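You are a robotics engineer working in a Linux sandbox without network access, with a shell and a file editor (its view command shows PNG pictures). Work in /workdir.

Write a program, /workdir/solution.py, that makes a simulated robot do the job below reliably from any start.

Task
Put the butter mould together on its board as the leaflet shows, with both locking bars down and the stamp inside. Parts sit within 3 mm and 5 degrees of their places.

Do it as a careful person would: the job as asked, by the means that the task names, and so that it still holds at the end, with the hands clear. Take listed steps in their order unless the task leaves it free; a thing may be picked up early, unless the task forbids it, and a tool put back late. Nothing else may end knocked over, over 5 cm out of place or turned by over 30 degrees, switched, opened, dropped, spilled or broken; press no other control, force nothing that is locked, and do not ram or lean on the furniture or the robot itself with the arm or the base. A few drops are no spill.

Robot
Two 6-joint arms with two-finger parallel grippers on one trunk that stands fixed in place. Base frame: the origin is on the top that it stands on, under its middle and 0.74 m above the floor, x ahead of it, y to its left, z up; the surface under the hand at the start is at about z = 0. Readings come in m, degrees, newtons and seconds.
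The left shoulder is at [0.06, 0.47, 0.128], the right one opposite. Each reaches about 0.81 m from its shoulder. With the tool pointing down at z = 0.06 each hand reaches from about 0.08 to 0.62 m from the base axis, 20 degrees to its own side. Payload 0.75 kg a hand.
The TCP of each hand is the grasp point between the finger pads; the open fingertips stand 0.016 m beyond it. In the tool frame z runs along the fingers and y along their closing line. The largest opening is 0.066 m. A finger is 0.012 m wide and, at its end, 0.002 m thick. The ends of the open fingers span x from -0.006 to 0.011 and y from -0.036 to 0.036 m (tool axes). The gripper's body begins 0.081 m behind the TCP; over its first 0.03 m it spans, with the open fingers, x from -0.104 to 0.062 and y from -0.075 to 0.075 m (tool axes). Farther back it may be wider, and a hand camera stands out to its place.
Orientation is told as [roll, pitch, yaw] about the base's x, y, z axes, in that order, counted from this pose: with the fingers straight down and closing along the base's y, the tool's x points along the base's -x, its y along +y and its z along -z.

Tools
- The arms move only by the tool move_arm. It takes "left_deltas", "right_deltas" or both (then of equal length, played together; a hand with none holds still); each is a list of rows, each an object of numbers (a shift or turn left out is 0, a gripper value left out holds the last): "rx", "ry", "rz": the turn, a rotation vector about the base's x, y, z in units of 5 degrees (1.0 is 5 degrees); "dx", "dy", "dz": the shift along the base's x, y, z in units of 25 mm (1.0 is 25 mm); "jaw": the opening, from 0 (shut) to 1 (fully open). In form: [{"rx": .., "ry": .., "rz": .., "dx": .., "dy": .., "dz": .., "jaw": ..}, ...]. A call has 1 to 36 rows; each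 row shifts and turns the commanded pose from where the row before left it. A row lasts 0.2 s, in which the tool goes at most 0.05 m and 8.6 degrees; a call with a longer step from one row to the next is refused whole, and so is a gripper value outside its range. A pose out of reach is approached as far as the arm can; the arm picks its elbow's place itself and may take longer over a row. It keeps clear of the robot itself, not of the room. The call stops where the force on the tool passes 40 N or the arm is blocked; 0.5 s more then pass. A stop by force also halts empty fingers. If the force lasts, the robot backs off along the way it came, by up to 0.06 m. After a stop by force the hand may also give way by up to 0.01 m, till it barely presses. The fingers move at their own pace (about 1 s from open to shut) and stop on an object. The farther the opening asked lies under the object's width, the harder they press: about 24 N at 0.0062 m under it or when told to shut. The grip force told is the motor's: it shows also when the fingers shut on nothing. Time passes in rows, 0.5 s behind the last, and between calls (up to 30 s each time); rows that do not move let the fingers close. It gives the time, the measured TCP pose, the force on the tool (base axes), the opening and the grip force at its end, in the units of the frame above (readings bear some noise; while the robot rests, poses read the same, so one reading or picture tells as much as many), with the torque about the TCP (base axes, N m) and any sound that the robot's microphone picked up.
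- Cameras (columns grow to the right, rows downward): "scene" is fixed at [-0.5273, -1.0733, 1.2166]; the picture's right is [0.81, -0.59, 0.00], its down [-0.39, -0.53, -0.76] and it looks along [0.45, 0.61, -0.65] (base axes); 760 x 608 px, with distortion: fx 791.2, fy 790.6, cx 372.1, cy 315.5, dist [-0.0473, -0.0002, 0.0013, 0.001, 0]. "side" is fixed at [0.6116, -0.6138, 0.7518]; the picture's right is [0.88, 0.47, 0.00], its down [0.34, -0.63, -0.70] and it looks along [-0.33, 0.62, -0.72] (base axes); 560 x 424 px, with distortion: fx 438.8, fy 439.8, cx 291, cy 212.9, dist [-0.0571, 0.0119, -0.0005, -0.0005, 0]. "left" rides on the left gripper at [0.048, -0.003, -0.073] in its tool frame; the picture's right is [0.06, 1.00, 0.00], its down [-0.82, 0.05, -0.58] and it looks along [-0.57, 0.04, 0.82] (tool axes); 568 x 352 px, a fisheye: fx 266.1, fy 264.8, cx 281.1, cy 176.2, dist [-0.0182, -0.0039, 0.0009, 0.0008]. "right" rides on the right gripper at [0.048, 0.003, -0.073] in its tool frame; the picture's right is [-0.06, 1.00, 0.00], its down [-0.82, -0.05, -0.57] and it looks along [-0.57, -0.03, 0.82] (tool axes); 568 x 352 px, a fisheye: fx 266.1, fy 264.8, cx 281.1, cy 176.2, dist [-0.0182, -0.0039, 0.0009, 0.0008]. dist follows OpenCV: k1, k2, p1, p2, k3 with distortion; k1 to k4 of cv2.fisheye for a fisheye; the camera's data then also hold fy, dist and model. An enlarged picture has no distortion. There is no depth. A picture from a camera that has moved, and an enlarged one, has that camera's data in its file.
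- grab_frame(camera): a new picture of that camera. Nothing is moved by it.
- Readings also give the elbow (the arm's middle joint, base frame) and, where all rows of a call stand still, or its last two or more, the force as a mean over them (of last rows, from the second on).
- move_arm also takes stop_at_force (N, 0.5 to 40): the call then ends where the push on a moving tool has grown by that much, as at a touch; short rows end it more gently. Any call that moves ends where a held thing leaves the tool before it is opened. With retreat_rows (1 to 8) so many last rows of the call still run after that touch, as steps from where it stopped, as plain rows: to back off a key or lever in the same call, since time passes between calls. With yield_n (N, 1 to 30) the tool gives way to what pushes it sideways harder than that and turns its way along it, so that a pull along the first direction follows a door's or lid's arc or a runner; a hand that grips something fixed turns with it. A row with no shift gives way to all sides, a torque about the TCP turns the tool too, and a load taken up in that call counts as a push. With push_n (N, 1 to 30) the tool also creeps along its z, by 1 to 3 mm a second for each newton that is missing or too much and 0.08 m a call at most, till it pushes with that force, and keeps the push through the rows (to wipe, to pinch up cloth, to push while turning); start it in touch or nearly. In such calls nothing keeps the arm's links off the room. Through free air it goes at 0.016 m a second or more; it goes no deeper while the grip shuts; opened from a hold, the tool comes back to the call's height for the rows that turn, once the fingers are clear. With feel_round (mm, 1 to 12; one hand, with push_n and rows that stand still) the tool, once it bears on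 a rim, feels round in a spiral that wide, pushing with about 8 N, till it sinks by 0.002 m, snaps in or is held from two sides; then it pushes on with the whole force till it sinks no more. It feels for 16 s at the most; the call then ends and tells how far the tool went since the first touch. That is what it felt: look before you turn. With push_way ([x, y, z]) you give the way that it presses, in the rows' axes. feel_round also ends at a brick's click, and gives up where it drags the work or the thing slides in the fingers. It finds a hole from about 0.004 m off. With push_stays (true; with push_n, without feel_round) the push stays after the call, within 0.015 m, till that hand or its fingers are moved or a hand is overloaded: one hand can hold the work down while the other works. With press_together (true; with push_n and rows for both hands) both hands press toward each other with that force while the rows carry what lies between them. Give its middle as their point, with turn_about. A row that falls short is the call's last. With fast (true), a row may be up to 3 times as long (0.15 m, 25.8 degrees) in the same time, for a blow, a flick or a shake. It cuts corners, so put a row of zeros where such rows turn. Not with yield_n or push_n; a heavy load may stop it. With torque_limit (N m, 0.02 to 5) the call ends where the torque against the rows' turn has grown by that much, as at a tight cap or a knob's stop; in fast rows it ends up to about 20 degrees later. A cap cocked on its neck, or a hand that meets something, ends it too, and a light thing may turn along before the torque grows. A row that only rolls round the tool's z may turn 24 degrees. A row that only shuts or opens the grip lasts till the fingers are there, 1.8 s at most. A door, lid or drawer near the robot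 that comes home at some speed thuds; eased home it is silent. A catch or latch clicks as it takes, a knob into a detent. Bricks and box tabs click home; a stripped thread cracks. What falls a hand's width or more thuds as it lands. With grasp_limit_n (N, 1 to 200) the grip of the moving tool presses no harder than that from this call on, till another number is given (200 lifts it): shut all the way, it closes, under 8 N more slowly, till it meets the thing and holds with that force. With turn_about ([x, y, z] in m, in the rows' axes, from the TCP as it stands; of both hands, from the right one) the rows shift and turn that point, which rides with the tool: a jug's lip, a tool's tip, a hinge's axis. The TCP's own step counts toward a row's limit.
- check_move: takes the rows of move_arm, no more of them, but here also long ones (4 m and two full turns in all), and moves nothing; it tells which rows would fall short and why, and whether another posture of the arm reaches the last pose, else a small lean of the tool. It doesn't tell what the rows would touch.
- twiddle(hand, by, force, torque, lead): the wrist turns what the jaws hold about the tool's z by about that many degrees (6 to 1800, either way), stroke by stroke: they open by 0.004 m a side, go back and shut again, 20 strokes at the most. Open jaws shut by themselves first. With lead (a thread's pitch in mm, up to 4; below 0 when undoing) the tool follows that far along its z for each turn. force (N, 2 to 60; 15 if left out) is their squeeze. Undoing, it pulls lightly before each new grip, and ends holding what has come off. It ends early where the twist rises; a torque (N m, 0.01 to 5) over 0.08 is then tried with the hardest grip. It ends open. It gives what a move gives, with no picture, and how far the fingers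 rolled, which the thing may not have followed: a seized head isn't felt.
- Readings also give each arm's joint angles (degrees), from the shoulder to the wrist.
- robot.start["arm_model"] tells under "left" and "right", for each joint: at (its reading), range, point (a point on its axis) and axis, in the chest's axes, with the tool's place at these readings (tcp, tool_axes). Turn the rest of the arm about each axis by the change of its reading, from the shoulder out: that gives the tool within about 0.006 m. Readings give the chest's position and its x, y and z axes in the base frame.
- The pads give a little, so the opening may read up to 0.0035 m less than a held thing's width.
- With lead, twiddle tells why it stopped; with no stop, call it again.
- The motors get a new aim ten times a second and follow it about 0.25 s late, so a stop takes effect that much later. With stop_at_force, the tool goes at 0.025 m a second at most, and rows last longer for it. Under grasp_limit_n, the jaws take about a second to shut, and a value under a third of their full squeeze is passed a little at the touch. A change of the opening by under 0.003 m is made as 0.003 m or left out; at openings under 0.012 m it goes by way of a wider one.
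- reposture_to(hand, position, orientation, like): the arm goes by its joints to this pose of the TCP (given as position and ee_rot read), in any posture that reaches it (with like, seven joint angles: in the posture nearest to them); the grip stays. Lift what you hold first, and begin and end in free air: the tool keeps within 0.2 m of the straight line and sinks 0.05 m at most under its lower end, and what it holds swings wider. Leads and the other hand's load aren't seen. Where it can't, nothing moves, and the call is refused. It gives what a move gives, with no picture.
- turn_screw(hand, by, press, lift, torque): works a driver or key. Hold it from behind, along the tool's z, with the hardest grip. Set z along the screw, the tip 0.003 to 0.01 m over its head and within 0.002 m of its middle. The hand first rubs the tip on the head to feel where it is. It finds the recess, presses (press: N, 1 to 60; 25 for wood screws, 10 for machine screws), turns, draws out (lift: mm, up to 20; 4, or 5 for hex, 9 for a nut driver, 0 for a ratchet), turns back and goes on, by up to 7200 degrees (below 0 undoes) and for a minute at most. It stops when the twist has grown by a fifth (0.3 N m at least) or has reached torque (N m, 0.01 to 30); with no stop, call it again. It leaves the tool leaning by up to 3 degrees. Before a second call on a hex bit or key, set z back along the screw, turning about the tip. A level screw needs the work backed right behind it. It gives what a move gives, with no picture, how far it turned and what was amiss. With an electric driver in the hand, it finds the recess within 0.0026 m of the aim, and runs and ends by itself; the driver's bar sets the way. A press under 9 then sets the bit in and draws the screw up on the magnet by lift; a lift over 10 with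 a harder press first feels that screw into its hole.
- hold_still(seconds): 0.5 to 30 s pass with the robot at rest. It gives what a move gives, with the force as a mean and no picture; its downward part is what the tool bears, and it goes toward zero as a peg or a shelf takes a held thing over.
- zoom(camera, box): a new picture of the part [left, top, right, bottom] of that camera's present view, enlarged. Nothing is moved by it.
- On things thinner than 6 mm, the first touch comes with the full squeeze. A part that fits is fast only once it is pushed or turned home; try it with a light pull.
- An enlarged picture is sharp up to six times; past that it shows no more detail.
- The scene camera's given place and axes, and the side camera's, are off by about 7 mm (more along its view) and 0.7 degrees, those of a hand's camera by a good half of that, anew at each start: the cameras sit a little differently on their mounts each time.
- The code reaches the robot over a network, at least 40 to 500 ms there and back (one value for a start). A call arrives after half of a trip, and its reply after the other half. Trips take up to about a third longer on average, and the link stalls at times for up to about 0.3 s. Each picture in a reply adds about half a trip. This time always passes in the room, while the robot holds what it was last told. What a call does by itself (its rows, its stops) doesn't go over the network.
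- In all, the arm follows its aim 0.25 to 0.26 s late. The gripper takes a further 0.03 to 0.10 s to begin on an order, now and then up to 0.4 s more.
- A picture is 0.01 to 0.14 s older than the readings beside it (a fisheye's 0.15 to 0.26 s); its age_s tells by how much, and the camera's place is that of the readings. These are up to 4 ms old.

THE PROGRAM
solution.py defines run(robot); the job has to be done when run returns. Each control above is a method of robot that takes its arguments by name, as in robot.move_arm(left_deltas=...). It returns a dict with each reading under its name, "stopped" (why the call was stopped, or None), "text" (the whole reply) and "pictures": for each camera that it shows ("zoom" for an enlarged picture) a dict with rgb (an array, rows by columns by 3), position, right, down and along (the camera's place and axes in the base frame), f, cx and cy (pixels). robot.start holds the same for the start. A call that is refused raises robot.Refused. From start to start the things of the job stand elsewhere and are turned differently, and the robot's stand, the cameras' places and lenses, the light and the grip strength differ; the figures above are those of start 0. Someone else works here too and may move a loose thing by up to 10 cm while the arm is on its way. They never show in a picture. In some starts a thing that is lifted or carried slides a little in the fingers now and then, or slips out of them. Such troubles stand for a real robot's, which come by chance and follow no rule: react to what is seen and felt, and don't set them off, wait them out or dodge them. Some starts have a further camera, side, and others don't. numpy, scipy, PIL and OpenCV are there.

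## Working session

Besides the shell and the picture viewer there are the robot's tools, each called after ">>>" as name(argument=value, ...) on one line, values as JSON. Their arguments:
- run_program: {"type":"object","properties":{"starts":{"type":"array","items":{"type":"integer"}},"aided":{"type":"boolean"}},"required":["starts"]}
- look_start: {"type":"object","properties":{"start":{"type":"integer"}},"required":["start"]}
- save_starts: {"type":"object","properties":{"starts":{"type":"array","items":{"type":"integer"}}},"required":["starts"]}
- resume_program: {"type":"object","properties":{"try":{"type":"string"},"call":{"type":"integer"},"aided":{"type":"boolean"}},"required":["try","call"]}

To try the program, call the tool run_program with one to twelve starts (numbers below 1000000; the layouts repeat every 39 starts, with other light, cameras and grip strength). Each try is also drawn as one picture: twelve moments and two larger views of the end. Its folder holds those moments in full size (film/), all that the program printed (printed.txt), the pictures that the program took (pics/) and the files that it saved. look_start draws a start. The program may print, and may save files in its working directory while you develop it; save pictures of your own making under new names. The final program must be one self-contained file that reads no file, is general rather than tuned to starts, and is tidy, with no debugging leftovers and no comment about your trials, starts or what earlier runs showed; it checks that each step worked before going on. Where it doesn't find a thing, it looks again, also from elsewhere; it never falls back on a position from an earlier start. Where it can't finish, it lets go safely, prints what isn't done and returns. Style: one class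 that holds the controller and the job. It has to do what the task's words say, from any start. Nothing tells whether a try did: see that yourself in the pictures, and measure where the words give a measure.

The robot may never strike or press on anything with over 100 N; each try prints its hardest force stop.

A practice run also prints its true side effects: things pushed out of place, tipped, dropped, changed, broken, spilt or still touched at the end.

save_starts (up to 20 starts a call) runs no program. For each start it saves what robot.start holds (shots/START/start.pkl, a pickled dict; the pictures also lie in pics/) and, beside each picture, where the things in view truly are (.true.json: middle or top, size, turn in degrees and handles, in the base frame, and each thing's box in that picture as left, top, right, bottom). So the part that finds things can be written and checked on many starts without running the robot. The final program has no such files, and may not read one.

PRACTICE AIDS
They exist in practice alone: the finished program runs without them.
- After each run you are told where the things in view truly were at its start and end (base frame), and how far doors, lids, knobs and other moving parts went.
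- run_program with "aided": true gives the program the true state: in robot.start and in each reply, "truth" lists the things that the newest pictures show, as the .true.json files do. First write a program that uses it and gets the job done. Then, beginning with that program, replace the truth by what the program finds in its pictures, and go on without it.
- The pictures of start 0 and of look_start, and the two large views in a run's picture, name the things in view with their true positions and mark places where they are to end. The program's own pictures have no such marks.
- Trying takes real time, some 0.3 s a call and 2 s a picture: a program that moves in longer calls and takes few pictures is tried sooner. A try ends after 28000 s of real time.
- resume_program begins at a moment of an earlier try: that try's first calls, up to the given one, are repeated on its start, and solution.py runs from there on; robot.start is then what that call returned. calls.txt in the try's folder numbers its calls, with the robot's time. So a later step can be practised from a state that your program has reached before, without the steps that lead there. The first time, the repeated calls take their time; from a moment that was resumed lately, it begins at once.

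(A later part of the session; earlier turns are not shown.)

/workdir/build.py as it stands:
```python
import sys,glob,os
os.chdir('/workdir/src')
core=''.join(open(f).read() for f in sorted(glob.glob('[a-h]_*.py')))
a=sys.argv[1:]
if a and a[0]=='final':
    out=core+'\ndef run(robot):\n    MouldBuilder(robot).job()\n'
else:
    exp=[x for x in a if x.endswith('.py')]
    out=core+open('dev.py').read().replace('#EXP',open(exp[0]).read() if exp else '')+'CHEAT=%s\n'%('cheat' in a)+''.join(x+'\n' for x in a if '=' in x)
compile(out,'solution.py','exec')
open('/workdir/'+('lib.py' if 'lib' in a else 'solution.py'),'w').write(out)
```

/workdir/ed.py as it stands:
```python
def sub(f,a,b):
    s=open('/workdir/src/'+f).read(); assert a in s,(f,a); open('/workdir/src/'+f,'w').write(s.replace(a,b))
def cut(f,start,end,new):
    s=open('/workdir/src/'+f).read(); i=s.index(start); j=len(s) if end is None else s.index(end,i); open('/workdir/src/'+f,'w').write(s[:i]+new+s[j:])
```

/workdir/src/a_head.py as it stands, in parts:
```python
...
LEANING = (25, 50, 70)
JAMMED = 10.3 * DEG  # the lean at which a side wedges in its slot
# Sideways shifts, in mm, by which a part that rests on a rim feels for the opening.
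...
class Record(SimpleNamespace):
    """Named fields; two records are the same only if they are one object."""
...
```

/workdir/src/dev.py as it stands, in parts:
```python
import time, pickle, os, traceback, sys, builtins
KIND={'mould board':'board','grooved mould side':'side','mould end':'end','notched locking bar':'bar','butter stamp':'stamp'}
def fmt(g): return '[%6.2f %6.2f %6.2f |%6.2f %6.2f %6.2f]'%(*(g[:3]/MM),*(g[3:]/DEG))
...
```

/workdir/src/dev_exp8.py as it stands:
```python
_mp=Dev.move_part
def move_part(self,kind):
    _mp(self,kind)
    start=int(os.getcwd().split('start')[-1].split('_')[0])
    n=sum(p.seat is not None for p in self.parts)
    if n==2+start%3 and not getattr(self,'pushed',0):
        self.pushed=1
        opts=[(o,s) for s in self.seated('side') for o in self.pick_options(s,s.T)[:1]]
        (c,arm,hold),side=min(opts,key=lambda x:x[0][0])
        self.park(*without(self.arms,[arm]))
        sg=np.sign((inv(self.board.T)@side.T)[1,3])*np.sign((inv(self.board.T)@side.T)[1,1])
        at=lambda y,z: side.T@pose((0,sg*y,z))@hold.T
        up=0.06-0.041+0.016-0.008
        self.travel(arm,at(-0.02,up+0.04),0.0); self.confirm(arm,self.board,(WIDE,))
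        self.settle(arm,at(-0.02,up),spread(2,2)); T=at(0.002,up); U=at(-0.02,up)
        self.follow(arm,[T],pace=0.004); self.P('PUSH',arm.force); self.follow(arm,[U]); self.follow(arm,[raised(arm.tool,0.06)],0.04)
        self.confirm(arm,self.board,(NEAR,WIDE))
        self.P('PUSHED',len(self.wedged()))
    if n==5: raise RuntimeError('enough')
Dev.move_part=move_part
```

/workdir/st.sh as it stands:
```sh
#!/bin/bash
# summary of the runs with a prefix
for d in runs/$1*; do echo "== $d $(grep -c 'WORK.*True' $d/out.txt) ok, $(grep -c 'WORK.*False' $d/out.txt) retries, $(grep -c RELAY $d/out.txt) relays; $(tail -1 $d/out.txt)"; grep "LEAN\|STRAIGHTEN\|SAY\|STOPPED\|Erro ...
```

>>> run_program(starts=[108,106,104])

```text
start 108: the program ran to its end; ended at 20 s after 13 calls; force stops 0; side effects: none; picture: runs/023_start108/film.png
truly, at the start (base frame, m): mould board middle [0.189, -0.065, 0.011], turned -102.0 degrees; grooved mould side middle [0.381, -0.054, 0.03], turned -52.0 degrees; mould end middle [0.335, -0.18, 0.026], turned -81.0 degrees; notched locking bar middle [0.41, -0.277, 0.014], turned -122.0 degrees; grooved mould side middle [0.389, 0.27, 0.03], turned 87.0 degrees; mould end middle [0.114, -0.271, 0.026], turned -126.0 degrees; notched locking bar middle [0.24, -0.27, 0.014], turned 90.0 degrees; butter stamp middle [0.167, 0.151, 0.042], turned 43.0 degrees; mould leaflet middle [0.632, -0.025, 0.133], turned -94.0 degrees
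truly, at the end (base frame, m): mould board middle [0.189, -0.065, 0.011], turned -102.0 degrees; grooved mould side middle [0.381, -0.054, 0.03], turned -52.0 degrees; mould end middle [0.335, -0.18, 0.026], turned -81.0 degrees; notched locking bar middle [0.41, -0.277, 0.014], turned -122.0 degrees; grooved mould side middle [0.389, 0.27, 0.03], turned 87.0 degrees; mould end middle [0.114, -0.271, 0.026], turned -126.0 degrees; notched locking bar middle [0.24, -0.27, 0.014], turned 90.0 degrees; butter stamp middle [0.167, 0.151, 0.042], turned 43.0 degrees; mould leaflet middle [0.632, -0.025, 0.133], turned -94.0 degrees
in move_part
    _mp(self,kind)
    ~~~^^^^^^^^^^^
  File "solution.py", line 1300, in move_part
    part, arm, hold, goal, seat = self.plan(kind)
                                  ~~~~~~~~~^^^^^^
  File "solution.py", line 1424, in plan
    pickle.dump({k:v for k,v in vars(self).items() if k not in ('robot','t0','models')},open('o/state_%d.pkl'%self.robot.n,'wb'))
    ~~~~~~~~~~~^^^^^^^^^^^^^^^^^^^^^^^^^^^^^^^^^^^^^^^^^^^^^^^^^^^^^^^^^^^^^^^^^^^^^^^^^^^^^^^^^^^^^^^^^^^^^^^^^^^^^^^^^^^^^^^^^^
_pickle.PicklingError: Can't pickle <class '<run_path>.Record'>: import of module '<run_path>' failed

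start 106: the program ran to its end; ended at 21 s after 13 calls; force stops 0; side effects: none; picture: runs/023_start106/film.png
truly, at the start (base frame, m): mould board middle [0.23, 0.105, 0.011], turned -162.0 degrees; grooved mould side middle [0.26, 0.435, 0.03], turned 89.0 degrees; mould end middle [0.349, -0.047, 0.026], turned -63.0 degrees; notched locking bar middle [0.366, -0.2, 0.014], turned 148.0 degrees; grooved mould side middle [0.33, 0.42, 0.03], turned -97.0 degrees; mould end middle [0.246, -0.236, 0.026], turned -69.0 degrees; notched locking bar middle [0.418, -0.325, 0.014], turned -65.0 degrees; butter stamp middle [0.411, 0.311, 0.042], turned -91.0 degrees; mould leaflet middle [0.622, 0.108, 0.133], turned -87.0 degrees
truly, at the end (base frame, m): mould board middle [0.23, 0.105, 0.011], turned -162.0 degrees; grooved mould side middle [0.26, 0.435, 0.03], turned 89.0 degrees; mould end middle [0.349, -0.047, 0.026], turned -63.0 degrees; notched locking bar middle [0.366, -0.2, 0.014], turned 148.0 degrees; grooved mould side middle [0.33, 0.42, 0.03], turned -97.0 degrees; mould end middle [0.246, -0.236, 0.026], turned -69.0 degrees; notched locking bar middle [0.418, -0.325, 0.014], turned -65.0 degrees; butter stamp middle [0.411, 0.311, 0.042], turned -91.0 degrees; mould leaflet middle [0.622, 0.108, 0.133], turned -87.0 degrees
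in move_part
    _mp(self,kind)
    ~~~^^^^^^^^^^^
  File "solution.py", line 1300, in move_part
    part, arm, hold, goal, seat = self.plan(kind)
                                  ~~~~~~~~~^^^^^^
  File "solution.py", line 1424, in plan
    pickle.dump({k:v for k,v in vars(self).items() if k not in ('robot','t0','models')},open('o/state_%d.pkl'%self.robot.n,'wb'))
    ~~~~~~~~~~~^^^^^^^^^^^^^^^^^^^^^^^^^^^^^^^^^^^^^^^^^^^^^^^^^^^^^^^^^^^^^^^^^^^^^^^^^^^^^^^^^^^^^^^^^^^^^^^^^^^^^^^^^^^^^^^^^^
_pickle.PicklingError: Can't pickle <class '<run_path>.Record'>: import of module '<run_path>' failed

start 104: the program ran to its end; ended at 20 s after 13 calls; force stops 0; side effects: none; picture: runs/023_start104/film.png
truly, at the start (base frame, m): mould board middle [0.186, -0.031, 0.011], turned -95.0 degrees; grooved mould side middle [0.175, 0.268, 0.03], turned 126.0 degrees; mould end middle [0.187, -0.224, 0.026], turned -89.0 degrees; notched locking bar middle [0.366, -0.065, 0.014], turned 76.0 degrees; grooved mould side middle [0.46, 0.3, 0.03], turned -89.0 degrees; mould end middle [0.247, -0.286, 0.026], turned -108.0 degrees; notched locking bar middle [0.357, -0.224, 0.014], turned 131.0 degrees; butter stamp middle [0.356, 0.064, 0.042], turned -158.0 degrees; mould leaflet middle [0.64, 0.009, 0.133], turned -89.0 degrees
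truly, at the end (base frame, m): mould board middle [0.186, -0.031, 0.011], turned -95.0 degrees; grooved mould side middle [0.175, 0.268, 0.03], turned 126.0 degrees; mould end middle [0.187, -0.224, 0.026], turned -89.0 degrees; notched locking bar middle [0.366, -0.065, 0.014], turned 76.0 degrees; grooved mould side middle [0.46, 0.3, 0.03], turned -89.0 degrees; mould end middle [0.247, -0.286, 0.026], turned -108.0 degrees; notched locking bar middle [0.357, -0.224, 0.014], turned 131.0 degrees; butter stamp middle [0.356, 0.064, 0.042], turned -158.0 degrees; mould leaflet middle [0.64, 0.009, 0.133], turned -89.0 degrees
in move_part
    _mp(self,kind)
    ~~~^^^^^^^^^^^
  File "solution.py", line 1300, in move_part
    part, arm, hold, goal, seat = self.plan(kind)
                                  ~~~~~~~~~^^^^^^
  File "solution.py", line 1424, in plan
    pickle.dump({k:v for k,v in vars(self).items() if k not in ('robot','t0','models')},open('o/state_%d.pkl'%self.robot.n,'wb'))
    ~~~~~~~~~~~^^^^^^^^^^^^^^^^^^^^^^^^^^^^^^^^^^^^^^^^^^^^^^^^^^^^^^^^^^^^^^^^^^^^^^^^^^^^^^^^^^^^^^^^^^^^^^^^^^^^^^^^^^^^^^^^^^
_pickle.PicklingError: Can't pickle <class '<run_path>.Record'>: import of module '<run_path>' failed
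```

```bash
cd /workdir && python3 - <<'EOF'
from ed import *
sub('dev.py',"KIND={'mould","if __name__!='lib':\n    import types; sys.modules['lib']=types.ModuleType('lib'); sys.modules['lib'].Record=Record; Record.__module__='lib'\nKIND={'mould")
EOF
python3 build.py dev_exp8.py "SETBACKS=6"
```

```text
(no output)
```

>>> run_program(starts=[108,106,104])

```text
start 108: the program ran to its end; ended at 358 s after 303 calls; force stops 0; side effects: none; picture: runs/024_start108/film.png
truly, at the start (base frame, m): mould board middle [0.189, -0.065, 0.011], turned -102.0 degrees; grooved mould side middle [0.381, -0.054, 0.03], turned -52.0 degrees; mould end middle [0.335, -0.18, 0.026], turned -81.0 degrees; notched locking bar middle [0.41, -0.277, 0.014], turned -122.0 degrees; grooved mould side middle [0.389, 0.27, 0.03], turned 87.0 degrees; mould end middle [0.114, -0.271, 0.026], turned -126.0 degrees; notched locking bar middle [0.24, -0.27, 0.014], turned 90.0 degrees; butter stamp middle [0.167, 0.151, 0.042], turned 43.0 degrees; mould leaflet middle [0.632, -0.025, 0.133], turned -94.0 degrees
truly, at the end (base frame, m): mould board middle [0.189, -0.066, 0.011], turned -102.0 degrees; grooved mould side middle [0.151, -0.059, 0.044], turned -102.0 degrees; mould end middle [0.177, -0.121, 0.048], turned -102.0 degrees; notched locking bar middle [0.41, -0.277, 0.014], turned -122.0 degrees; grooved mould side middle [0.225, -0.075, 0.044], turned 78.0 degrees; mould end middle [0.2, -0.012, 0.048], turned 78.0 degrees; notched locking bar middle [0.171, -0.148, 0.07], turned 78.0 degrees; butter stamp middle [0.167, 0.151, 0.042], turned 43.0 degrees
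Looking again: the board is not where it was.
Giving up: enough. Not in place: bar, stamp.

start 106: the program ran to its end; ended at 402 s after 319 calls; force stops 0; side effects: none; picture: runs/024_start106/film.png
truly, at the start (base frame, m): mould board middle [0.23, 0.105, 0.011], turned -162.0 degrees; grooved mould side middle [0.26, 0.435, 0.03], turned 89.0 degrees; mould end middle [0.349, -0.047, 0.026], turned -63.0 degrees; notched locking bar middle [0.366, -0.2, 0.014], turned 148.0 degrees; grooved mould side middle [0.33, 0.42, 0.03], turned -97.0 degrees; mould end middle [0.246, -0.236, 0.026], turned -69.0 degrees; notched locking bar middle [0.418, -0.325, 0.014], turned -65.0 degrees; butter stamp middle [0.411, 0.311, 0.042], turned -91.0 degrees; mould leaflet middle [0.622, 0.108, 0.133], turned -87.0 degrees
truly, at the end (base frame, m): mould board middle [0.228, 0.108, 0.011], turned -162.0 degrees; grooved mould side middle [0.215, 0.144, 0.044], turned -162.0 degrees; mould end middle [0.174, 0.09, 0.048], turned 18.0 degrees; notched locking bar middle [0.148, 0.082, 0.07], turned -162.0 degrees; grooved mould side middle [0.239, 0.072, 0.044], turned 18.0 degrees; mould end middle [0.28, 0.125, 0.048], turned 18.0 degrees; notched locking bar middle [0.418, -0.325, 0.014], turned -65.0 degrees; butter stamp middle [0.411, 0.311, 0.042], turned -91.0 degrees
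Giving up: enough. Not in place: bar, stamp.

start 104: the program ran to its end; ended at 325 s after 289 calls; force stops 0; side effects: none; picture: runs/024_start104/film.png
truly, at the start (base frame, m): mould board middle [0.186, -0.031, 0.011], turned -95.0 degrees; grooved mould side middle [0.175, 0.268, 0.03], turned 126.0 degrees; mould end middle [0.187, -0.224, 0.026], turned -89.0 degrees; notched locking bar middle [0.366, -0.065, 0.014], turned 76.0 degrees; grooved mould side middle [0.46, 0.3, 0.03], turned -89.0 degrees; mould end middle [0.247, -0.286, 0.026], turned -108.0 degrees; notched locking bar middle [0.357, -0.224, 0.014], turned 131.0 degrees; butter stamp middle [0.356, 0.064, 0.042], turned -158.0 degrees; mould leaflet middle [0.64, 0.009, 0.133], turned -89.0 degrees
truly, at the end (base frame, m): mould board middle [0.186, -0.03, 0.011], turned -95.0 degrees; grooved mould side middle [0.223, -0.034, 0.044], turned 85.0 degrees; mould end middle [0.181, -0.086, 0.048], turned -95.0 degrees; notched locking bar middle [0.366, -0.065, 0.014], turned 76.0 degrees; grooved mould side middle [0.148, -0.027, 0.044], turned -95.0 degrees; mould end middle [0.19, 0.026, 0.048], turned -95.0 degrees; notched locking bar middle [0.178, -0.114, 0.07], turned 85.0 degrees; butter stamp middle [0.356, 0.064, 0.042], turned -158.0 degrees
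Looking again: the board is not where it was.
Giving up: enough. Not in place: bar, stamp.
```

```bash
cd /workdir && ./st.sh 024; for s in 108 106 104; do grep -B3 -A12 "PUSH " runs/024_start$s/out.txt | cut -c1-170; done; grep -B4 -A3 "FORGET" runs/024_start10[48]/out.txt | cut -c1-220
```

```text
== runs/024_start104 5 ok, 0 retries, 0 relays;  289  485 END sim 325.300 robot wall 428.479
 214  364 LEAN 10.300 [  0.64   0.48   1.39 | 11.90   0.15  -0.04]
 214  364 FORGET board [ 0.187 -0.031  0.   ]
 214  364 SAY Looking again: the board is not where it was.
 229  393 STRAIGHTEN
 242  413 LEAN 0.000 [  0.14  -0.29   0.01 | -0.16  -0.04  -0.33]
 285  478 SAY Giving up: enough. Not in place: bar, stamp.
== runs/024_start106 5 ok, 0 retries, 1 relays;  319  565 END sim 402.000 robot wall 523.187
 315  557 SAY Giving up: enough. Not in place: bar, stamp.
== runs/024_start108 5 ok, 0 retries, 0 relays;  303  531 END sim 357.900 robot wall 479.435
 114  219 LEAN 10.300 [ -0.40   0.60   1.55 | 12.31   0.11  -0.09]
 114  219 FORGET board [ 0.191 -0.061 -0.   ]
 114  219 SAY Looking again: the board is not where it was.
 129  240 FORGET stamp [0.168 0.155 0.   ]
 129  247 STRAIGHTEN
 146  275 LEAN 0.000 [ -0.67  -0.37   0.12 | -0.06  -0.06  -0.39]
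 299  525 SAY Giving up: enough. Not in place: bar, stamp.
  97  190 RELEASE [ -0.13  -0.47  -0.08 |  0.36   0.19  -0.07] [-3.3 10.   6.1] board [190.4 -61.5]
 102  197   look l 2 d [  0.21   0.06   0.02 |  0.06  -0.11   0.03]  bo1.00 en1.00 en1.00 ba1.00 si0.98 si1.00
 107  208   look r 1 d [ -0.03  -0.35   0.05 |  0.05  -0.02   0.02]  bo1.00 en1.00 ba0.25 si1.00 si0.96
 110  213 PUSH [-2.4 -2.2 -0.9]
 114  219 LEAN 10.300 [ -0.40   0.60   1.55 | 12.31   0.11  -0.09]
 114  219   look r 2 d [ -0.13  -0.03  -0.15 | -0.11   0.01   0.04]  bo0.41 en1.00 st1.00 si0.28 si0.93 ba1.00
 114  219 FORGET board [ 0.191 -0.061 -0.   ]
 114  219 SAY Looking again: the board is not where it was.
 129  240 FORGET stamp [0.168 0.155 0.   ]
 129  246 SCAN rrsssssllxxxxx lost [] en(117,-266,144) en(337,-174,9) ba(412,-271,148) ba(243,-265,0) bo(191,-61,78) st(168,155,44)
 129  247 STRAIGHTEN
 133  256   look r 2 d [ -0.02   0.06  -0.23 |  0.06  -0.08   0.00]  en1.00 bo0.99 si0.96 si0.97 st1.00 ba0.25
 138  261   look r 2 d [ -0.17   0.13  -0.03 |  0.01  -0.00   0.00]  en1.00 bo0.99 si0.96 si0.99 st1.00
 146  275 LEAN 0.000 [ -0.67  -0.37   0.12 | -0.06  -0.06  -0.39]
 146  275   look r 2 d [  0.06  -0.12   0.13 | -0.06   0.07  -0.03]  en1.00 bo0.93 si0.43 si0.97 st1.00
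 146  275 PLAN end right lean 0>0 up [0. 0. 1.] [ 0.  0. 38.] from [ 0.337 -0.175] to [ 0.179 -0.116  0.022] 
 151  286 RELEASE [  0.72  -0.18   0.18 | -0.20  -0.94  -0.09] [ 0.1 -0.4  7.4] board [226.5 108.4]
 156  293   look r 2 d [ -0.27   0.18   0.22 | -0.02   0.14   0.03]  en0.99 bo0.98 si0.97 si0.90
 161  305   look l 1 d [ -0.26   0.37   0.10 |  0.07   0.07   0.01]  en1.00 bo1.00 si0.92 si0.96
 165  313 PUSH [-1.6  1.8 -0.7]
 169  319   look l 2 d [  0.10  -0.05  -0.08 | -0.01  -0.02   0.00]  en0.78 bo1.00 si0.99 si0.93
 169  319 PUSHED 0
 169  319 PLAN end right lean 8>8 up [0. 0. 1.] [ 0.  0. 38.] from [ 0.246 -0.236] to [0.332 0.    0.   ] RELAY
 174  327   look r 1 d [ -5.25  -0.47   1.84 | -0.16  -0.03   0.05]  en1.00 bo1.00 ba0.99 ba0.71
 176  329   look r 1 d [ -0.12  -0.63   0.42 | -0.02  -0.01  -0.13]  en1.00 ba1.00 ba1.00
 181  336   look r 2 d [  0.07  -0.06  -0.08 | -0.02   0.01  -0.00] grip [ -0.18   0.72   0.35 | -0.16   0.54  -0.11] ba1.00 ba0.17 en*0.95 bo1.00
 187  345   look r 4 d [  1.95   0.10  -1.18 | -0.07  -0.10   0.23] grip [  0.06   0.02  -0.34 |  0.08  -0.45  -0.12] bo1.00 si0.97 en*0.99 ba0.98 si0.95 en1.00
 192  351   look r 4 d [ -0.02  -0.15  -0.02 | -0.07   0.08  -0.02] grip [  0.00   0.00  -0.06 |  0.01  -0.05  -0.02] bo1.00 en*1.00 ba0.99 si0.98 si0.96 en1.00
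 198  363 SETDOWN [-0.001 -0.002  1.   ] low -0.1 [-0.6 -0.1  6.1]
 203  369   look r 2 d [ -0.16   0.26   0.15 | -0.08   0.06   0.02]  en1.00 bo1.00 ba1.00 si1.00 si1.00
 203  369 PLAN end left lean 0>0 up [0. 0. 1.] [ 0.  0. 38.] from [0.329 0.001] to [0.28  0.126 0.022] 
 209  383   look l 1 d [  3.13   2.59  -0.00 |  0.49   0.31   0.08]  en1.00 bo1.00 ba1.00 si0.90 si0.96
 198  339 RELEASE [ -1.25  -0.45  -0.49 | -0.29   0.77   0.21] [-1.   0.1  7.5] board [186.9 -31.1]
 203  345   look r 2 d [ -0.33  -0.28   0.17 |  0.01   0.02   0.01]  bo0.98 en0.93 ba0.76 si0.98 en0.97 st0.98 si0.92
 206  351   look r 1 d [  1.85  -1.79   0.19 | -0.17   0.34  -0.22]  bo1.00 en0.83 ba0.97 si0.98 st1.00 si0.99
 210  358 PUSH [-1.  -2.5 -1.1]
 214  364 LEAN 10.300 [  0.64   0.48   1.39 | 11.90   0.15  -0.04]
 214  364   look r 2 d [  0.05   0.02  -0.15 |  0.01   0.04   0.01]  bo0.33 en0.96 ba0.97 si0.93 en0.91 st1.00 si0.28
 214  364 FORGET board [ 0.187 -0.031  0.   ]
 214  364 SAY Looking again: the board is not where it was.
 229  392 SCAN rrsssssllxxxxx lost [] ba(368,-65,166) ba(358,-224,41) st(357,63,22) bo(187,-30,85)
 229  393 STRAIGHTEN
 233  403   look r 2 d [  0.12   0.38  -0.19 | -0.02  -0.09   0.04]  ba0.98 st0.83 bo1.00 en0.81 si0.97 en0.92 si0.96
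 236  406   look r 2 d [  0.30  -0.08   0.03 |  0.04  -0.02  -0.07]  ba0.98 st1.00 bo1.00 en0.78 si0.96 en0.90 si0.96
 242  413 LEAN 0.000 [  0.14  -0.29   0.01 | -0.16  -0.04  -0.33]
 242  413   look r 2 d [  0.09   0.18  -0.03 |  0.08   0.01  -0.00]  ba0.98 bo0.90 en0.92 si0.97 en0.49 si0.25 st0.17
 242  414 PLAN bar right lean 0>0 up [-0. -0.  1.] [ 0.  0. 25.] from [ 0.358 -0.224] to [ 0.18  -0.113  0.056] 
 245  418   look r 1 d [ -1.45   0.88   0.89 |  0.02   0.02   0.11]  ba1.00 ba1.00 bo1.00 en0.33 si0.95
runs/024_start104/out.txt- 206  351   look r 1 d [  1.85  -1.79   0.19 | -0.17   0.34  -0.22]  bo1.00 en0.83 ba0.97 si0.98 st1.00 si0.99
runs/024_start104/out.txt- 210  358 PUSH [-1.  -2.5 -1.1]
runs/024_start104/out.txt- 214  364 LEAN 10.300 [  0.64   0.48   1.39 | 11.90   0.15  -0.04]
runs/024_start104/out.txt- 214  364   look r 2 d [  0.05   0.02  -0.15 |  0.01   0.04   0.01]  bo0.33 en0.96 ba0.97 si0.93 en0.91 st1.00 si0.28
runs/024_start104/out.txt: 214  364 FORGET board [ 0.187 -0.031  0.   ]
runs/024_start104/out.txt- 214  364 SAY Looking again: the board is not where it was.
runs/024_start104/out.txt- 229  392 SCAN rrsssssllxxxxx lost [] ba(368,-65,166) ba(358,-224,41) st(357,63,22) bo(187,-30,85)
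runs/024_start104/out.txt- 229  393 STRAIGHTEN
--
runs/024_start108/out.txt- 107  208   look r 1 d [ -0.03  -0.35   0.05 |  0.05  -0.02   0.02]  bo1.00 en1.00 ba0.25 si1.00 si0.96
runs/024_start108/out.txt- 110  213 PUSH [-2.4 -2.2 -0.9]
runs/024_start108/out.txt- 114  219 LEAN 10.300 [ -0.40   0.60   1.55 | 12.31   0.11  -0.09]
runs/024_start108/out.txt- 114  219   look r 2 d [ -0.13  -0.03  -0.15 | -0.11   0.01   0.04]  bo0.41 en1.00 st1.00 si0.28 si0.93 ba1.00
runs/024_start108/out.txt: 114  219 FORGET board [ 0.191 -0.061 -0.   ]
runs/024_start108/out.txt- 114  219 SAY Looking again: the board is not where it was.
runs/024_start108/out.txt: 129  240 FORGET stamp [0.168 0.155 0.   ]
runs/024_start108/out.txt- 129  246 SCAN rrsssssllxxxxx lost [] en(117,-266,144) en(337,-174,9) ba(412,-271,148) ba(243,-265,0) bo(191,-61,78) st(168,155,44)
runs/024_start108/out.txt- 129  247 STRAIGHTEN
runs/024_start108/out.txt- 133  256   look r 2 d [ -0.02   0.06  -0.23 |  0.06  -0.08   0.00]  en1.00 bo0.99 si0.96 si0.97 st1.00 ba0.25
```

```bash
cd /workdir && sed -i 's/JAMMED = 10.3/JAMMED = 11.5/' src/a_head.py && python3 build.py "SETBACKS=14"
```

```text
(no output)
```

>>> run_program(starts=[46,117,118,119,120,121,123,125,126,127,128,129])

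```text
start 46: the program ran to its end; ended at 655 s after 454 calls; force stops 0; side effects: none; picture: runs/025_start46/film.png
truly, at the start (base frame, m): mould board middle [0.162, 0.08, 0.011], turned -89.0 degrees; grooved mould side middle [-0.127, 0.076, 0.03], turned 54.0 degrees; mould end middle [0.045, -0.119, 0.026], turned -65.0 degrees; notched locking bar middle [0.225, -0.379, 0.014], turned 25.0 degrees; grooved mould side middle [0.279, 0.2, 0.03], turned -83.0 degrees; mould end middle [-0.044, -0.269, 0.026], turned -77.0 degrees; notched locking bar middle [0.193, -0.148, 0.014], turned 16.0 degrees; butter stamp middle [0.009, 0.218, 0.042], turned -102.0 degrees; mould leaflet middle [0.439, -0.018, 0.133], turned -89.0 degrees
truly, at the end (base frame, m): mould board middle [0.162, 0.081, 0.011], turned -89.0 degrees; grooved mould side middle [0.2, 0.082, 0.044], turned 91.0 degrees; mould end middle [0.163, 0.025, 0.048], turned -89.0 degrees; notched locking bar middle [0.16, 0.164, 0.07], turned 91.0 degrees; grooved mould side middle [0.124, 0.08, 0.044], turned -89.0 degrees; mould end middle [0.161, 0.137, 0.048], turned 91.0 degrees; notched locking bar middle [0.164, -0.002, 0.07], turned -89.0 degrees; butter stamp middle [0.161, 0.082, 0.064], turned -88.0 degrees
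Looking again: the bar is not where it was.
The mould is put together.

start 117: the program ran to its end; ended at 760 s after 579 calls; force stops 0; side effects: none; picture: runs/025_start117/film.png
truly, at the start (base frame, m): mould board middle [0.281, 0.003, 0.011], turned -81.0 degrees; grooved mould side middle [0.234, 0.324, 0.03], turned 56.0 degrees; mould end middle [0.151, -0.191, 0.026], turned -87.0 degrees; notched locking bar middle [0.222, -0.381, 0.014], turned 51.0 degrees; grooved mould side middle [0.34, 0.3, 0.03], turned 87.0 degrees; mould end middle [0.284, -0.203, 0.026], turned -119.0 degrees; notched locking bar middle [0.402, -0.209, 0.014], turned -163.0 degrees; butter stamp middle [0.501, 0.357, 0.042], turned 171.0 degrees; mould leaflet middle [0.602, 0.041, 0.133], turned -85.0 degrees
truly, at the end (base frame, m): mould board middle [0.303, 0.015, 0.011], turned -77.0 degrees; grooved mould side middle [0.265, 0.006, 0.044], turned -77.0 degrees; mould end middle [0.315, -0.041, 0.048], turned -77.0 degrees; notched locking bar middle [0.321, -0.067, 0.07], turned 103.0 degrees; grooved mould side middle [0.34, 0.023, 0.044], turned 103.0 degrees; mould end middle [0.29, 0.069, 0.048], turned 103.0 degrees; notched locking bar middle [0.284, 0.095, 0.07], turned -77.0 degrees; butter stamp middle [0.302, 0.014, 0.064], turned -77.0 degrees
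Looking again: the stamp slipped out of the fingers.
Looking again: the stamp is not where it was.
The mould is put together.

start 118: the program ran to its end; ended at 555 s after 391 calls; force stops 0; side effects: none; picture: runs/025_start118/film.png
truly, at the start (base frame, m): mould board middle [0.205, -0.047, 0.011], turned -23.0 degrees; grooved mould side middle [0.099, 0.241, 0.03], turned -49.0 degrees; mould end middle [0.191, -0.214, 0.026], turned -109.0 degrees; notched locking bar middle [0.355, -0.271, 0.014], turned -68.0 degrees; grooved mould side middle [0.396, 0.342, 0.03], turned 37.0 degrees; mould end middle [0.058, -0.24, 0.026], turned -133.0 degrees; notched locking bar middle [0.257, -0.372, 0.014], turned 74.0 degrees; butter stamp middle [0.392, 0.196, 0.042], turned 78.0 degrees; mould leaflet middle [0.57, -0.099, 0.133], turned -95.0 degrees
truly, at the end (base frame, m): mould board middle [0.203, -0.046, 0.011], turned -23.0 degrees; grooved mould side middle [0.188, -0.082, 0.044], turned -23.0 degrees; mould end middle [0.151, -0.024, 0.048], turned -23.0 degrees; notched locking bar middle [0.279, -0.079, 0.07], turned -23.0 degrees; grooved mould side middle [0.217, -0.011, 0.044], turned 157.0 degrees; mould end middle [0.255, -0.068, 0.048], turned 158.0 degrees; notched locking bar middle [0.126, -0.014, 0.07], turned 157.0 degrees; butter stamp middle [0.203, -0.046, 0.064], turned -23.0 degrees
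Looking again: the end slipped out of the fingers.
The mould is put together.

start 119: the program ran to its end; ended at 560 s after 399 calls; force stops 0; side effects: none; picture: runs/025_start119/film.png
truly, at the start (base frame, m): mould board middle [0.353, 0.009, 0.011], turned -8.0 degrees; grooved mould side middle [0.173, 0.325, 0.03], turned 67.0 degrees; mould end middle [0.161, -0.231, 0.026], turned -92.0 degrees; notched locking bar middle [0.251, -0.16, 0.014], turned -116.0 degrees; grooved mould side middle [0.35, 0.283, 0.03], turned 81.0 degrees; mould end middle [0.248, -0.289, 0.026], turned -94.0 degrees; notched locking bar middle [0.378, -0.338, 0.014], turned -98.0 degrees; butter stamp middle [0.463, 0.316, 0.042], turned -67.0 degrees; mould leaflet middle [0.611, -0.055, 0.133], turned -93.0 degrees
truly, at the end (base frame, m): mould board middle [0.35, 0.01, 0.011], turned -9.0 degrees; grooved mould side middle [0.356, 0.047, 0.044], turned 171.0 degrees; mould end middle [0.406, 0.001, 0.048], turned -8.0 degrees; notched locking bar middle [0.432, -0.003, 0.07], turned -8.0 degrees; grooved mould side middle [0.345, -0.028, 0.044], turned -9.0 degrees; mould end middle [0.295, 0.019, 0.048], turned -9.0 degrees; notched locking bar middle [0.268, 0.022, 0.07], turned -9.0 degrees; butter stamp middle [0.35, 0.01, 0.064], turned 172.0 degrees
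The mould is put together.

start 120: the program ran to its end; ended at 505 s after 386 calls; force stops 0; side effects: none; picture: runs/025_start120/film.png
truly, at the start (base frame, m): mould board middle [0.171, -0.022, 0.011], turned -85.0 degrees; grooved mould side middle [0.32, 0.044, 0.03], turned 110.0 degrees; mould end middle [0.181, -0.192, 0.026], turned -96.0 degrees; notched locking bar middle [0.318, -0.255, 0.014], turned 108.0 degrees; grooved mould side middle [0.125, 0.252, 0.03], turned 55.0 degrees; mould end middle [0.042, -0.275, 0.026], turned -99.0 degrees; notched locking bar middle [0.035, -0.161, 0.014], turned -10.0 degrees; butter stamp middle [0.375, 0.344, 0.042], turned -53.0 degrees; mould leaflet middle [0.492, 0.039, 0.133], turned -92.0 degrees
truly, at the end (base frame, m): mould board middle [0.171, -0.021, 0.011], turned -85.0 degrees; grooved mould side middle [0.209, -0.018, 0.044], turned 95.0 degrees; mould end middle [0.166, 0.034, 0.048], turned -85.0 degrees; notched locking bar middle [0.179, -0.105, 0.07], turned 95.0 degrees; grooved mould side middle [0.134, -0.025, 0.044], turned -85.0 degrees; mould end middle [0.176, -0.078, 0.048], turned 95.0 degrees; notched locking bar middle [0.164, 0.061, 0.07], turned -85.0 degrees; butter stamp middle [0.172, -0.022, 0.064], turned -85.0 degrees
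The mould is put together.

start 121: the program ran to its end; ended at 583 s after 371 calls; force stops 0; side effects: none; picture: runs/025_start121/film.png
truly, at the start (base frame, m): mould board middle [0.221, -0.05, 0.011], turned -96.0 degrees; grooved mould side middle [0.099, 0.21, 0.03], turned 139.0 degrees; mould end middle [0.162, -0.253, 0.026], turned -115.0 degrees; notched locking bar middle [0.268, -0.313, 0.014], turned 4.0 degrees; grooved mould side middle [0.27, 0.211, 0.03], turned -87.0 degrees; mould end middle [0.076, -0.283, 0.026], turned -79.0 degrees; notched locking bar middle [0.404, -0.193, 0.014], turned 10.0 degrees; butter stamp middle [0.386, 0.149, 0.042], turned -120.0 degrees; mould leaflet middle [0.586, -0.013, 0.133], turned -89.0 degrees
truly, at the end (base frame, m): mould board middle [0.22, -0.054, 0.011], turned -96.0 degrees; grooved mould side middle [0.257, -0.058, 0.044], turned 84.0 degrees; mould end middle [0.225, 0.002, 0.048], turned 84.0 degrees; notched locking bar middle [0.211, -0.137, 0.07], turned -96.0 degrees; grooved mould side middle [0.181, -0.05, 0.044], turned -96.0 degrees; mould end middle [0.214, -0.11, 0.048], turned -96.0 degrees; notched locking bar middle [0.228, 0.028, 0.07], turned -96.0 degrees; butter stamp middle [0.219, -0.053, 0.064], turned -96.0 degrees
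Looking again: the bar is not where it was.
The mould is put together.

start 123: the program ran to its end; ended at 668 s after 523 calls; force stops 0; side effects: none; picture: runs/025_start123/film.png
truly, at the start (base frame, m): mould board middle [0.182, 0.068, 0.011], turned -70.0 degrees; grooved mould side middle [0.427, 0.003, 0.03], turned -60.0 degrees; mould end middle [0.165, -0.199, 0.026], turned -121.0 degrees; notched locking bar middle [0.251, -0.38, 0.014], turned 117.0 degrees; grooved mould side middle [0.131, 0.284, 0.03], turned 7.0 degrees; mould end middle [0.256, -0.218, 0.026], turned -63.0 degrees; notched locking bar middle [0.33, -0.232, 0.014], turned -169.0 degrees; butter stamp middle [0.388, 0.257, 0.042], turned -135.0 degrees; mould leaflet middle [0.613, 0.035, 0.133], turned -94.0 degrees
truly, at the end (base frame, m): mould board middle [0.179, 0.074, 0.011], turned -70.0 degrees; grooved mould side middle [0.214, 0.088, 0.044], turned 110.0 degrees; mould end middle [0.159, 0.128, 0.048], turned 110.0 degrees; notched locking bar middle [0.206, -0.004, 0.07], turned 110.0 degrees; grooved mould side middle [0.142, 0.062, 0.044], turned -70.0 degrees; mould end middle [0.198, 0.022, 0.048], turned -70.0 degrees; notched locking bar middle [0.149, 0.153, 0.07], turned 110.0 degrees; butter stamp middle [0.177, 0.076, 0.064], turned 109.0 degrees
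Looking again: the end slipped out of the fingers.
Looking again: the bar is not where it was.
The mould is put together.

start 125: the program ran to its end; ended at 493 s after 395 calls; force stops 0; side effects: none; picture: runs/025_start125/film.png
truly, at the start (base frame, m): mould board middle [0.28, -0.034, 0.011], turned -83.0 degrees; grooved mould side middle [0.246, 0.2, 0.03], turned -156.0 degrees; mould end middle [0.337, -0.226, 0.026], turned -78.0 degrees; notched locking bar middle [0.485, -0.201, 0.014], turned 1.0 degrees; grooved mould side middle [0.424, 0.401, 0.03], turned 33.0 degrees; mould end middle [0.123, -0.248, 0.026], turned -81.0 degrees; notched locking bar middle [0.266, -0.369, 0.014], turned 43.0 degrees; butter stamp middle [0.448, -0.024, 0.042], turned -83.0 degrees; mould leaflet middle [0.636, -0.014, 0.133], turned -87.0 degrees
truly, at the end (base frame, m): mould board middle [0.28, -0.034, 0.011], turned -83.0 degrees; grooved mould side middle [0.318, -0.029, 0.044], turned 97.0 degrees; mould end middle [0.287, -0.09, 0.048], turned -83.0 degrees; notched locking bar middle [0.29, -0.116, 0.07], turned -83.0 degrees; grooved mould side middle [0.242, -0.039, 0.044], turned -83.0 degrees; mould end middle [0.273, 0.022, 0.048], turned -83.0 degrees; notched locking bar middle [0.27, 0.049, 0.07], turned 97.0 degrees; butter stamp middle [0.279, -0.035, 0.064], turned -83.0 degrees
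Looking again: the fingers missed the stamp.
The mould is put together.

start 126: the program ran to its end; ended at 623 s after 391 calls; force stops 0; side effects: none; picture: runs/025_start126/film.png
truly, at the start (base frame, m): mould board middle [0.197, -0.077, 0.011], turned -81.0 degrees; grooved mould side middle [0.202, 0.234, 0.03], turned 101.0 degrees; mould end middle [0.165, -0.268, 0.026], turned -73.0 degrees; notched locking bar middle [0.355, -0.345, 0.014], turned -114.0 degrees; grooved mould side middle [0.365, 0.337, 0.03], turned -167.0 degrees; mould end middle [0.072, -0.276, 0.026], turned -99.0 degrees; notched locking bar middle [0.386, -0.152, 0.014], turned -36.0 degrees; butter stamp middle [0.377, 0.182, 0.042], turned -159.0 degrees; mould leaflet middle [0.591, -0.024, 0.133], turned -90.0 degrees
truly, at the end (base frame, m): mould board middle [0.196, -0.079, 0.011], turned -81.0 degrees; grooved mould side middle [0.234, -0.072, 0.044], turned 99.0 degrees; mould end middle [0.205, -0.134, 0.048], turned -81.0 degrees; notched locking bar middle [0.183, 0.003, 0.07], turned -81.0 degrees; grooved mould side middle [0.159, -0.084, 0.044], turned -81.0 degrees; mould end middle [0.187, -0.023, 0.048], turned 99.0 degrees; notched locking bar middle [0.21, -0.161, 0.07], turned -81.0 degrees; butter stamp middle [0.197, -0.078, 0.064], turned 99.0 degrees
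The mould is put together.

start 127: the program ran to its end; ended at 742 s after 546 calls; force stops 0; side effects: none; picture: runs/025_start127/film.png
truly, at the start (base frame, m): mould board middle [0.361, -0.025, 0.011], turned 84.0 degrees; grooved mould side middle [0.117, 0.227, 0.03], turned -132.0 degrees; mould end middle [0.203, -0.143, 0.026], turned -98.0 degrees; notched locking bar middle [0.144, 0.017, 0.014], turned 162.0 degrees; grooved mould side middle [0.281, 0.26, 0.03], turned 71.0 degrees; mould end middle [0.268, -0.252, 0.026], turned -79.0 degrees; notched locking bar middle [0.442, -0.27, 0.014], turned -85.0 degrees; butter stamp middle [0.479, 0.33, 0.042], turned -66.0 degrees; mould leaflet middle [0.564, 0.0, 0.133], turned -87.0 degrees
truly, at the end (base frame, m): mould board middle [0.36, -0.026, 0.011], turned 83.0 degrees; grooved mould side middle [0.323, -0.021, 0.044], turned -97.0 degrees; mould end middle [0.367, 0.03, 0.048], turned 83.0 degrees; notched locking bar middle [0.371, 0.057, 0.07], turned -97.0 degrees; grooved mould side middle [0.399, -0.03, 0.044], turned 83.0 degrees; mould end middle [0.354, -0.081, 0.048], turned -97.0 degrees; notched locking bar middle [0.352, -0.107, 0.07], turned -97.0 degrees; butter stamp middle [0.361, -0.025, 0.064], turned -97.0 degrees
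Looking again: the bar slipped out of the fingers.
The mould is put together.

start 128: the program ran to its end; ended at 615 s after 445 calls; force stops 0; side effects: none; picture: runs/025_start128/film.png
truly, at the start (base frame, m): mould board middle [0.293, 0.048, 0.011], turned -86.0 degrees; grooved mould side middle [0.37, 0.433, 0.03], turned 13.0 degrees; mould end middle [0.163, -0.197, 0.026], turned -84.0 degrees; notched locking bar middle [0.411, -0.082, 0.014], turned 14.0 degrees; grooved mould side middle [0.442, 0.164, 0.03], turned 67.0 degrees; mould end middle [0.286, -0.169, 0.026], turned -89.0 degrees; notched locking bar middle [0.337, -0.256, 0.014], turned 7.0 degrees; butter stamp middle [0.088, 0.285, 0.042], turned 102.0 degrees; mould leaflet middle [0.622, -0.013, 0.133], turned -89.0 degrees
truly, at the end (base frame, m): mould board middle [0.294, 0.049, 0.011], turned -86.0 degrees; grooved mould side middle [0.256, 0.047, 0.044], turned -87.0 degrees; mould end middle [0.29, 0.105, 0.048], turned -87.0 degrees; notched locking bar middle [0.289, 0.132, 0.07], turned -87.0 degrees; grooved mould side middle [0.332, 0.051, 0.044], turned 93.0 degrees; mould end middle [0.297, -0.007, 0.048], turned -87.0 degrees; notched locking bar middle [0.299, -0.034, 0.07], turned -87.0 degrees; butter stamp middle [0.294, 0.05, 0.064], turned 93.0 degrees
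The mould is put together.

start 129: the program ran to its end; ended at 442 s after 354 calls; force stops 0; side effects: none; picture: runs/025_start129/film.png
truly, at the start (base frame, m): mould board middle [0.253, 0.022, 0.011], turned 152.0 degrees; grooved mould side middle [0.185, 0.225, 0.03], turned -168.0 degrees; mould end middle [0.128, -0.18, 0.026], turned -54.0 degrees; notched locking bar middle [0.426, 0.033, 0.014], turned 2.0 degrees; grooved mould side middle [0.332, 0.36, 0.03], turned 99.0 degrees; mould end middle [0.225, -0.299, 0.026], turned -110.0 degrees; notched locking bar middle [0.325, -0.185, 0.014], turned -13.0 degrees; butter stamp middle [0.436, 0.206, 0.042], turned 146.0 degrees; mould leaflet middle [0.622, 0.003, 0.133], turned -88.0 degrees
truly, at the end (base frame, m): mould board middle [0.252, 0.022, 0.011], turned 152.0 degrees; grooved mould side middle [0.235, -0.011, 0.044], turned -28.0 degrees; mould end middle [0.302, -0.004, 0.048], turned -27.0 degrees; notched locking bar middle [0.178, 0.061, 0.07], turned -28.0 degrees; grooved mould side middle [0.27, 0.056, 0.044], turned 152.0 degrees; mould end middle [0.203, 0.049, 0.048], turned -28.0 degrees; notched locking bar middle [0.326, -0.017, 0.07], turned -28.0 degrees; butter stamp middle [0.251, 0.024, 0.064], turned 152.0 degrees
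The mould is put together.
```

```bash
cd /workdir; ./st.sh 025; ls runs/025_start117; grep "RELEASE\|PLAN\|SAY\|SCAN" runs/025_start117/out.txt | cut -c1-180
```

```text
== runs/025_start117 7 ok, 1 retries, 1 relays;  579 1193 END sim 751.500 robot wall 1060.922
 404  831 FORGET stamp [0.501 0.359 0.038]
 404  831   STOPPED the stamp slipped out of the fingers stopped in row 6 (left hand): the held thing left the tool; the commanded pose is now the measured one
 404  831 SAY Looking again: the stamp slipped out of the fingers.
 468  949 WORK stamp False calls 28
 552 1137 FORGET stamp [0.277 0.011 0.022]
 552 1137 SAY Looking again: the stamp is not where it was.
 555 1141 FORGET board [ 0.277  0.01  -0.   ]
== runs/025_start118 7 ok, 0 retries, 0 relays;  391  869 END sim 555.000 robot wall 765.667
   5   30 FORGET side [ 0.117  0.241 -0.   ]
 179  453 FORGET end [ 0.204 -0.192  0.123]
 179  453   STOPPED the end slipped out of the fingers stopped in row 6 (right hand): the held thing left the tool; the commanded pose is now the measured one
 179  453 SAY Looking again: the end slipped out of the fingers.
== runs/025_start119 7 ok, 0 retries, 0 relays;  399  878 END sim 559.900 robot wall 782.611
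== runs/025_start120 7 ok, 0 retries, 0 relays;  386  801 END sim 505.100 robot wall 707.107
== runs/025_start121 7 ok, 0 retries, 0 relays;  371  875 END sim 582.400 robot wall 771.461
 215  547 FORGET bar [ 0.267 -0.312  0.   ]
 215  547 SAY Looking again: the bar is not where it was.
== runs/025_start123 7 ok, 0 retries, 5 relays;  523 1023 END sim 667.800 robot wall 910.542
 210  467 FORGET end [ 0.203 -0.141  0.117]
 210  467   STOPPED the end slipped out of the fingers stopped in row 9 (right hand): the held thing left the tool; the commanded pose is now the measured one
 210  467 SAY Looking again: the end slipped out of the fingers.
 367  743 FORGET bar [ 0.336 -0.232  0.   ]
 367  743 SAY Looking again: the bar is not where it was.
== runs/025_start125 7 ok, 0 retries, 0 relays;  395  805 END sim 492.900 robot wall 697.082
 333  691 SAY Looking again: the fingers missed the stamp.
 338  699 FORGET stamp [ 0.449 -0.026 -0.   ]
== runs/025_start126 7 ok, 0 retries, 0 relays;  391  907 END sim 623.200 robot wall 819.420
 214  551 LEAN 11.500 [ -0.56   1.50   1.28 | 11.60  -0.03   0.00]
 219  560 STRAIGHTEN
 238  588 LEAN 0.000 [ -0.30   0.05  -0.01 | -0.07   0.02   0.06]
== runs/025_start127 7 ok, 0 retries, 3 relays;  546 1088 END sim 741.800 robot wall 964.224
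 170  425 LEAN 11.500 [ -0.74   1.60   1.49 | 11.89  -0.07   0.02]
 175  433 STRAIGHTEN
 193  457 LEAN 0.000 [ -0.22   0.47  -0.03 | -0.19   0.01  -0.07]
 346  733 FORGET bar [ 0.446 -0.27   0.037]
 346  733   STOPPED the bar slipped out of the fingers stopped in row 6 (right hand): the held thing left the tool; the commanded pose is now the measured one
 346  733 SAY Looking again: the bar slipped out of the fingers.
== runs/025_start128 7 ok, 0 retries, 2 relays;  445  902 END sim 614.600 robot wall 809.997
== runs/025_start129 7 ok, 0 retries, 0 relays;  354  727 END sim 442.200 robot wall 627.669
== runs/025_start46 7 ok, 0 retries, 3 relays;  454  963 END sim 655.000 robot wall 858.051
 303  677 FORGET bar [ 0.226 -0.383  0.   ]
 303  677 SAY Looking again: the bar is not where it was.
calls.txt
film
film.png
o
out.txt
pics
printed.txt
sends.txt
solution.py
  12  101 SCAN sssllrrxxx lost [] en(151,-190,3) en(284,-201,151) si(339,302,87) si(233,326,56) ba(402,-208,107) bo(280,4,-81) ba(221,-379,141) st(501,359,171)
  13  109 PLAN side left lean 0>0 up [ 0. -0.  1.] [ 0.  0. 41.] from [0.339 0.302] to [0.318 0.01  0.014] 
  54  202 RELEASE [ -0.40  -1.51  -0.19 | -1.42   0.20  -0.05] [-1.9  2.1  6.4] board [280.3   4.1]
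  59  213 PLAN side left lean 0>0 up [-0. -0.  1.] [ 0.  0. 41.] from [0.233 0.326] to [ 0.243 -0.002  0.014] 
 116  326 RELEASE [ -0.59  -0.29   0.06 |  0.06  -0.05  -0.02] [-0.4  4.5  8.9] board [278.2   6.2]
 121  334 PLAN end right lean 0>0 up [-0.  0.  1.] [ 0.  0. 38.] from [ 0.151 -0.191] to [ 0.286 -0.049  0.022] 
 177  430 RELEASE [  0.78   0.56  -0.53 |  0.17  -0.70  -0.60] [-0.9 -1.6  8.6] board [277.4   7.6]
 182  438 PLAN end right lean 16>16 up [-0. -0.  1.] [ 0.  0. 38.] from [ 0.285 -0.202] to [0.269 0.063 0.022] 
 251  564 RELEASE [  0.33   0.39   2.21 | -0.04   0.70  -0.10] [1.3 2.6 6. ] board [277.4   7.8]
 256  572 PLAN bar right lean 0>0 up [-0.  0.  1.] [ 0.  0. 25.] from [ 0.222 -0.38 ] to [ 0.29  -0.074  0.056] 
 295  640 RELEASE [  0.39  -0.20   0.22 | -0.04  -0.25  -0.52] [-1.9 -2.5  7.9] board [277.3   7.8]
 300  648 PLAN bar right lean 0>0 up [-0. -0.  1.] [ 0.  0. 25.] from [ 0.403 -0.208] to [0.144 0.02  0.   ] RELAY
 336  711 PLAN bar left lean 0>0 up [0. 0. 1.] [ 0.  0. 25.] from [0.144 0.019] to [0.265 0.09  0.056] 
 388  802 RELEASE [  0.42  -0.26   0.18 |  0.35  -0.02  -0.07] [-3.3  4.3  9.3] board [277.4   8. ]
 393  812 PLAN stamp left lean 0>0 up [ 0. -0.  1.] [ 0.  0. 73.] from [0.501 0.359] to [0.277 0.008 0.022] 
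 404  831 SAY Looking again: the stamp slipped out of the fingers.
 418  853 SCAN llssssrrxxxx lost [] bo(277,9,-81) st(503,360,173)
 418  854 PLAN stamp left lean 0>0 up [-0. -0.  1.] [ 0.  0. 73.] from [0.503 0.36 ] to [0.277 0.009 0.022] 
 547 1128 RELEASE [  1.29  -1.87  -1.70 |  0.15  -0.19  -0.39] [-2.1  2.   3.7] board [276.8  10.6]
 552 1137 SAY Looking again: the stamp is not where it was.
 565 1164 SCAN llssssrrxxxx lost ['stamp'] bo(303,17,-77)
 579 1192 SCAN ssssllrrxxxx lost [] bo(303,17,-77)
 579 1193 SAY The mould is put together.
```

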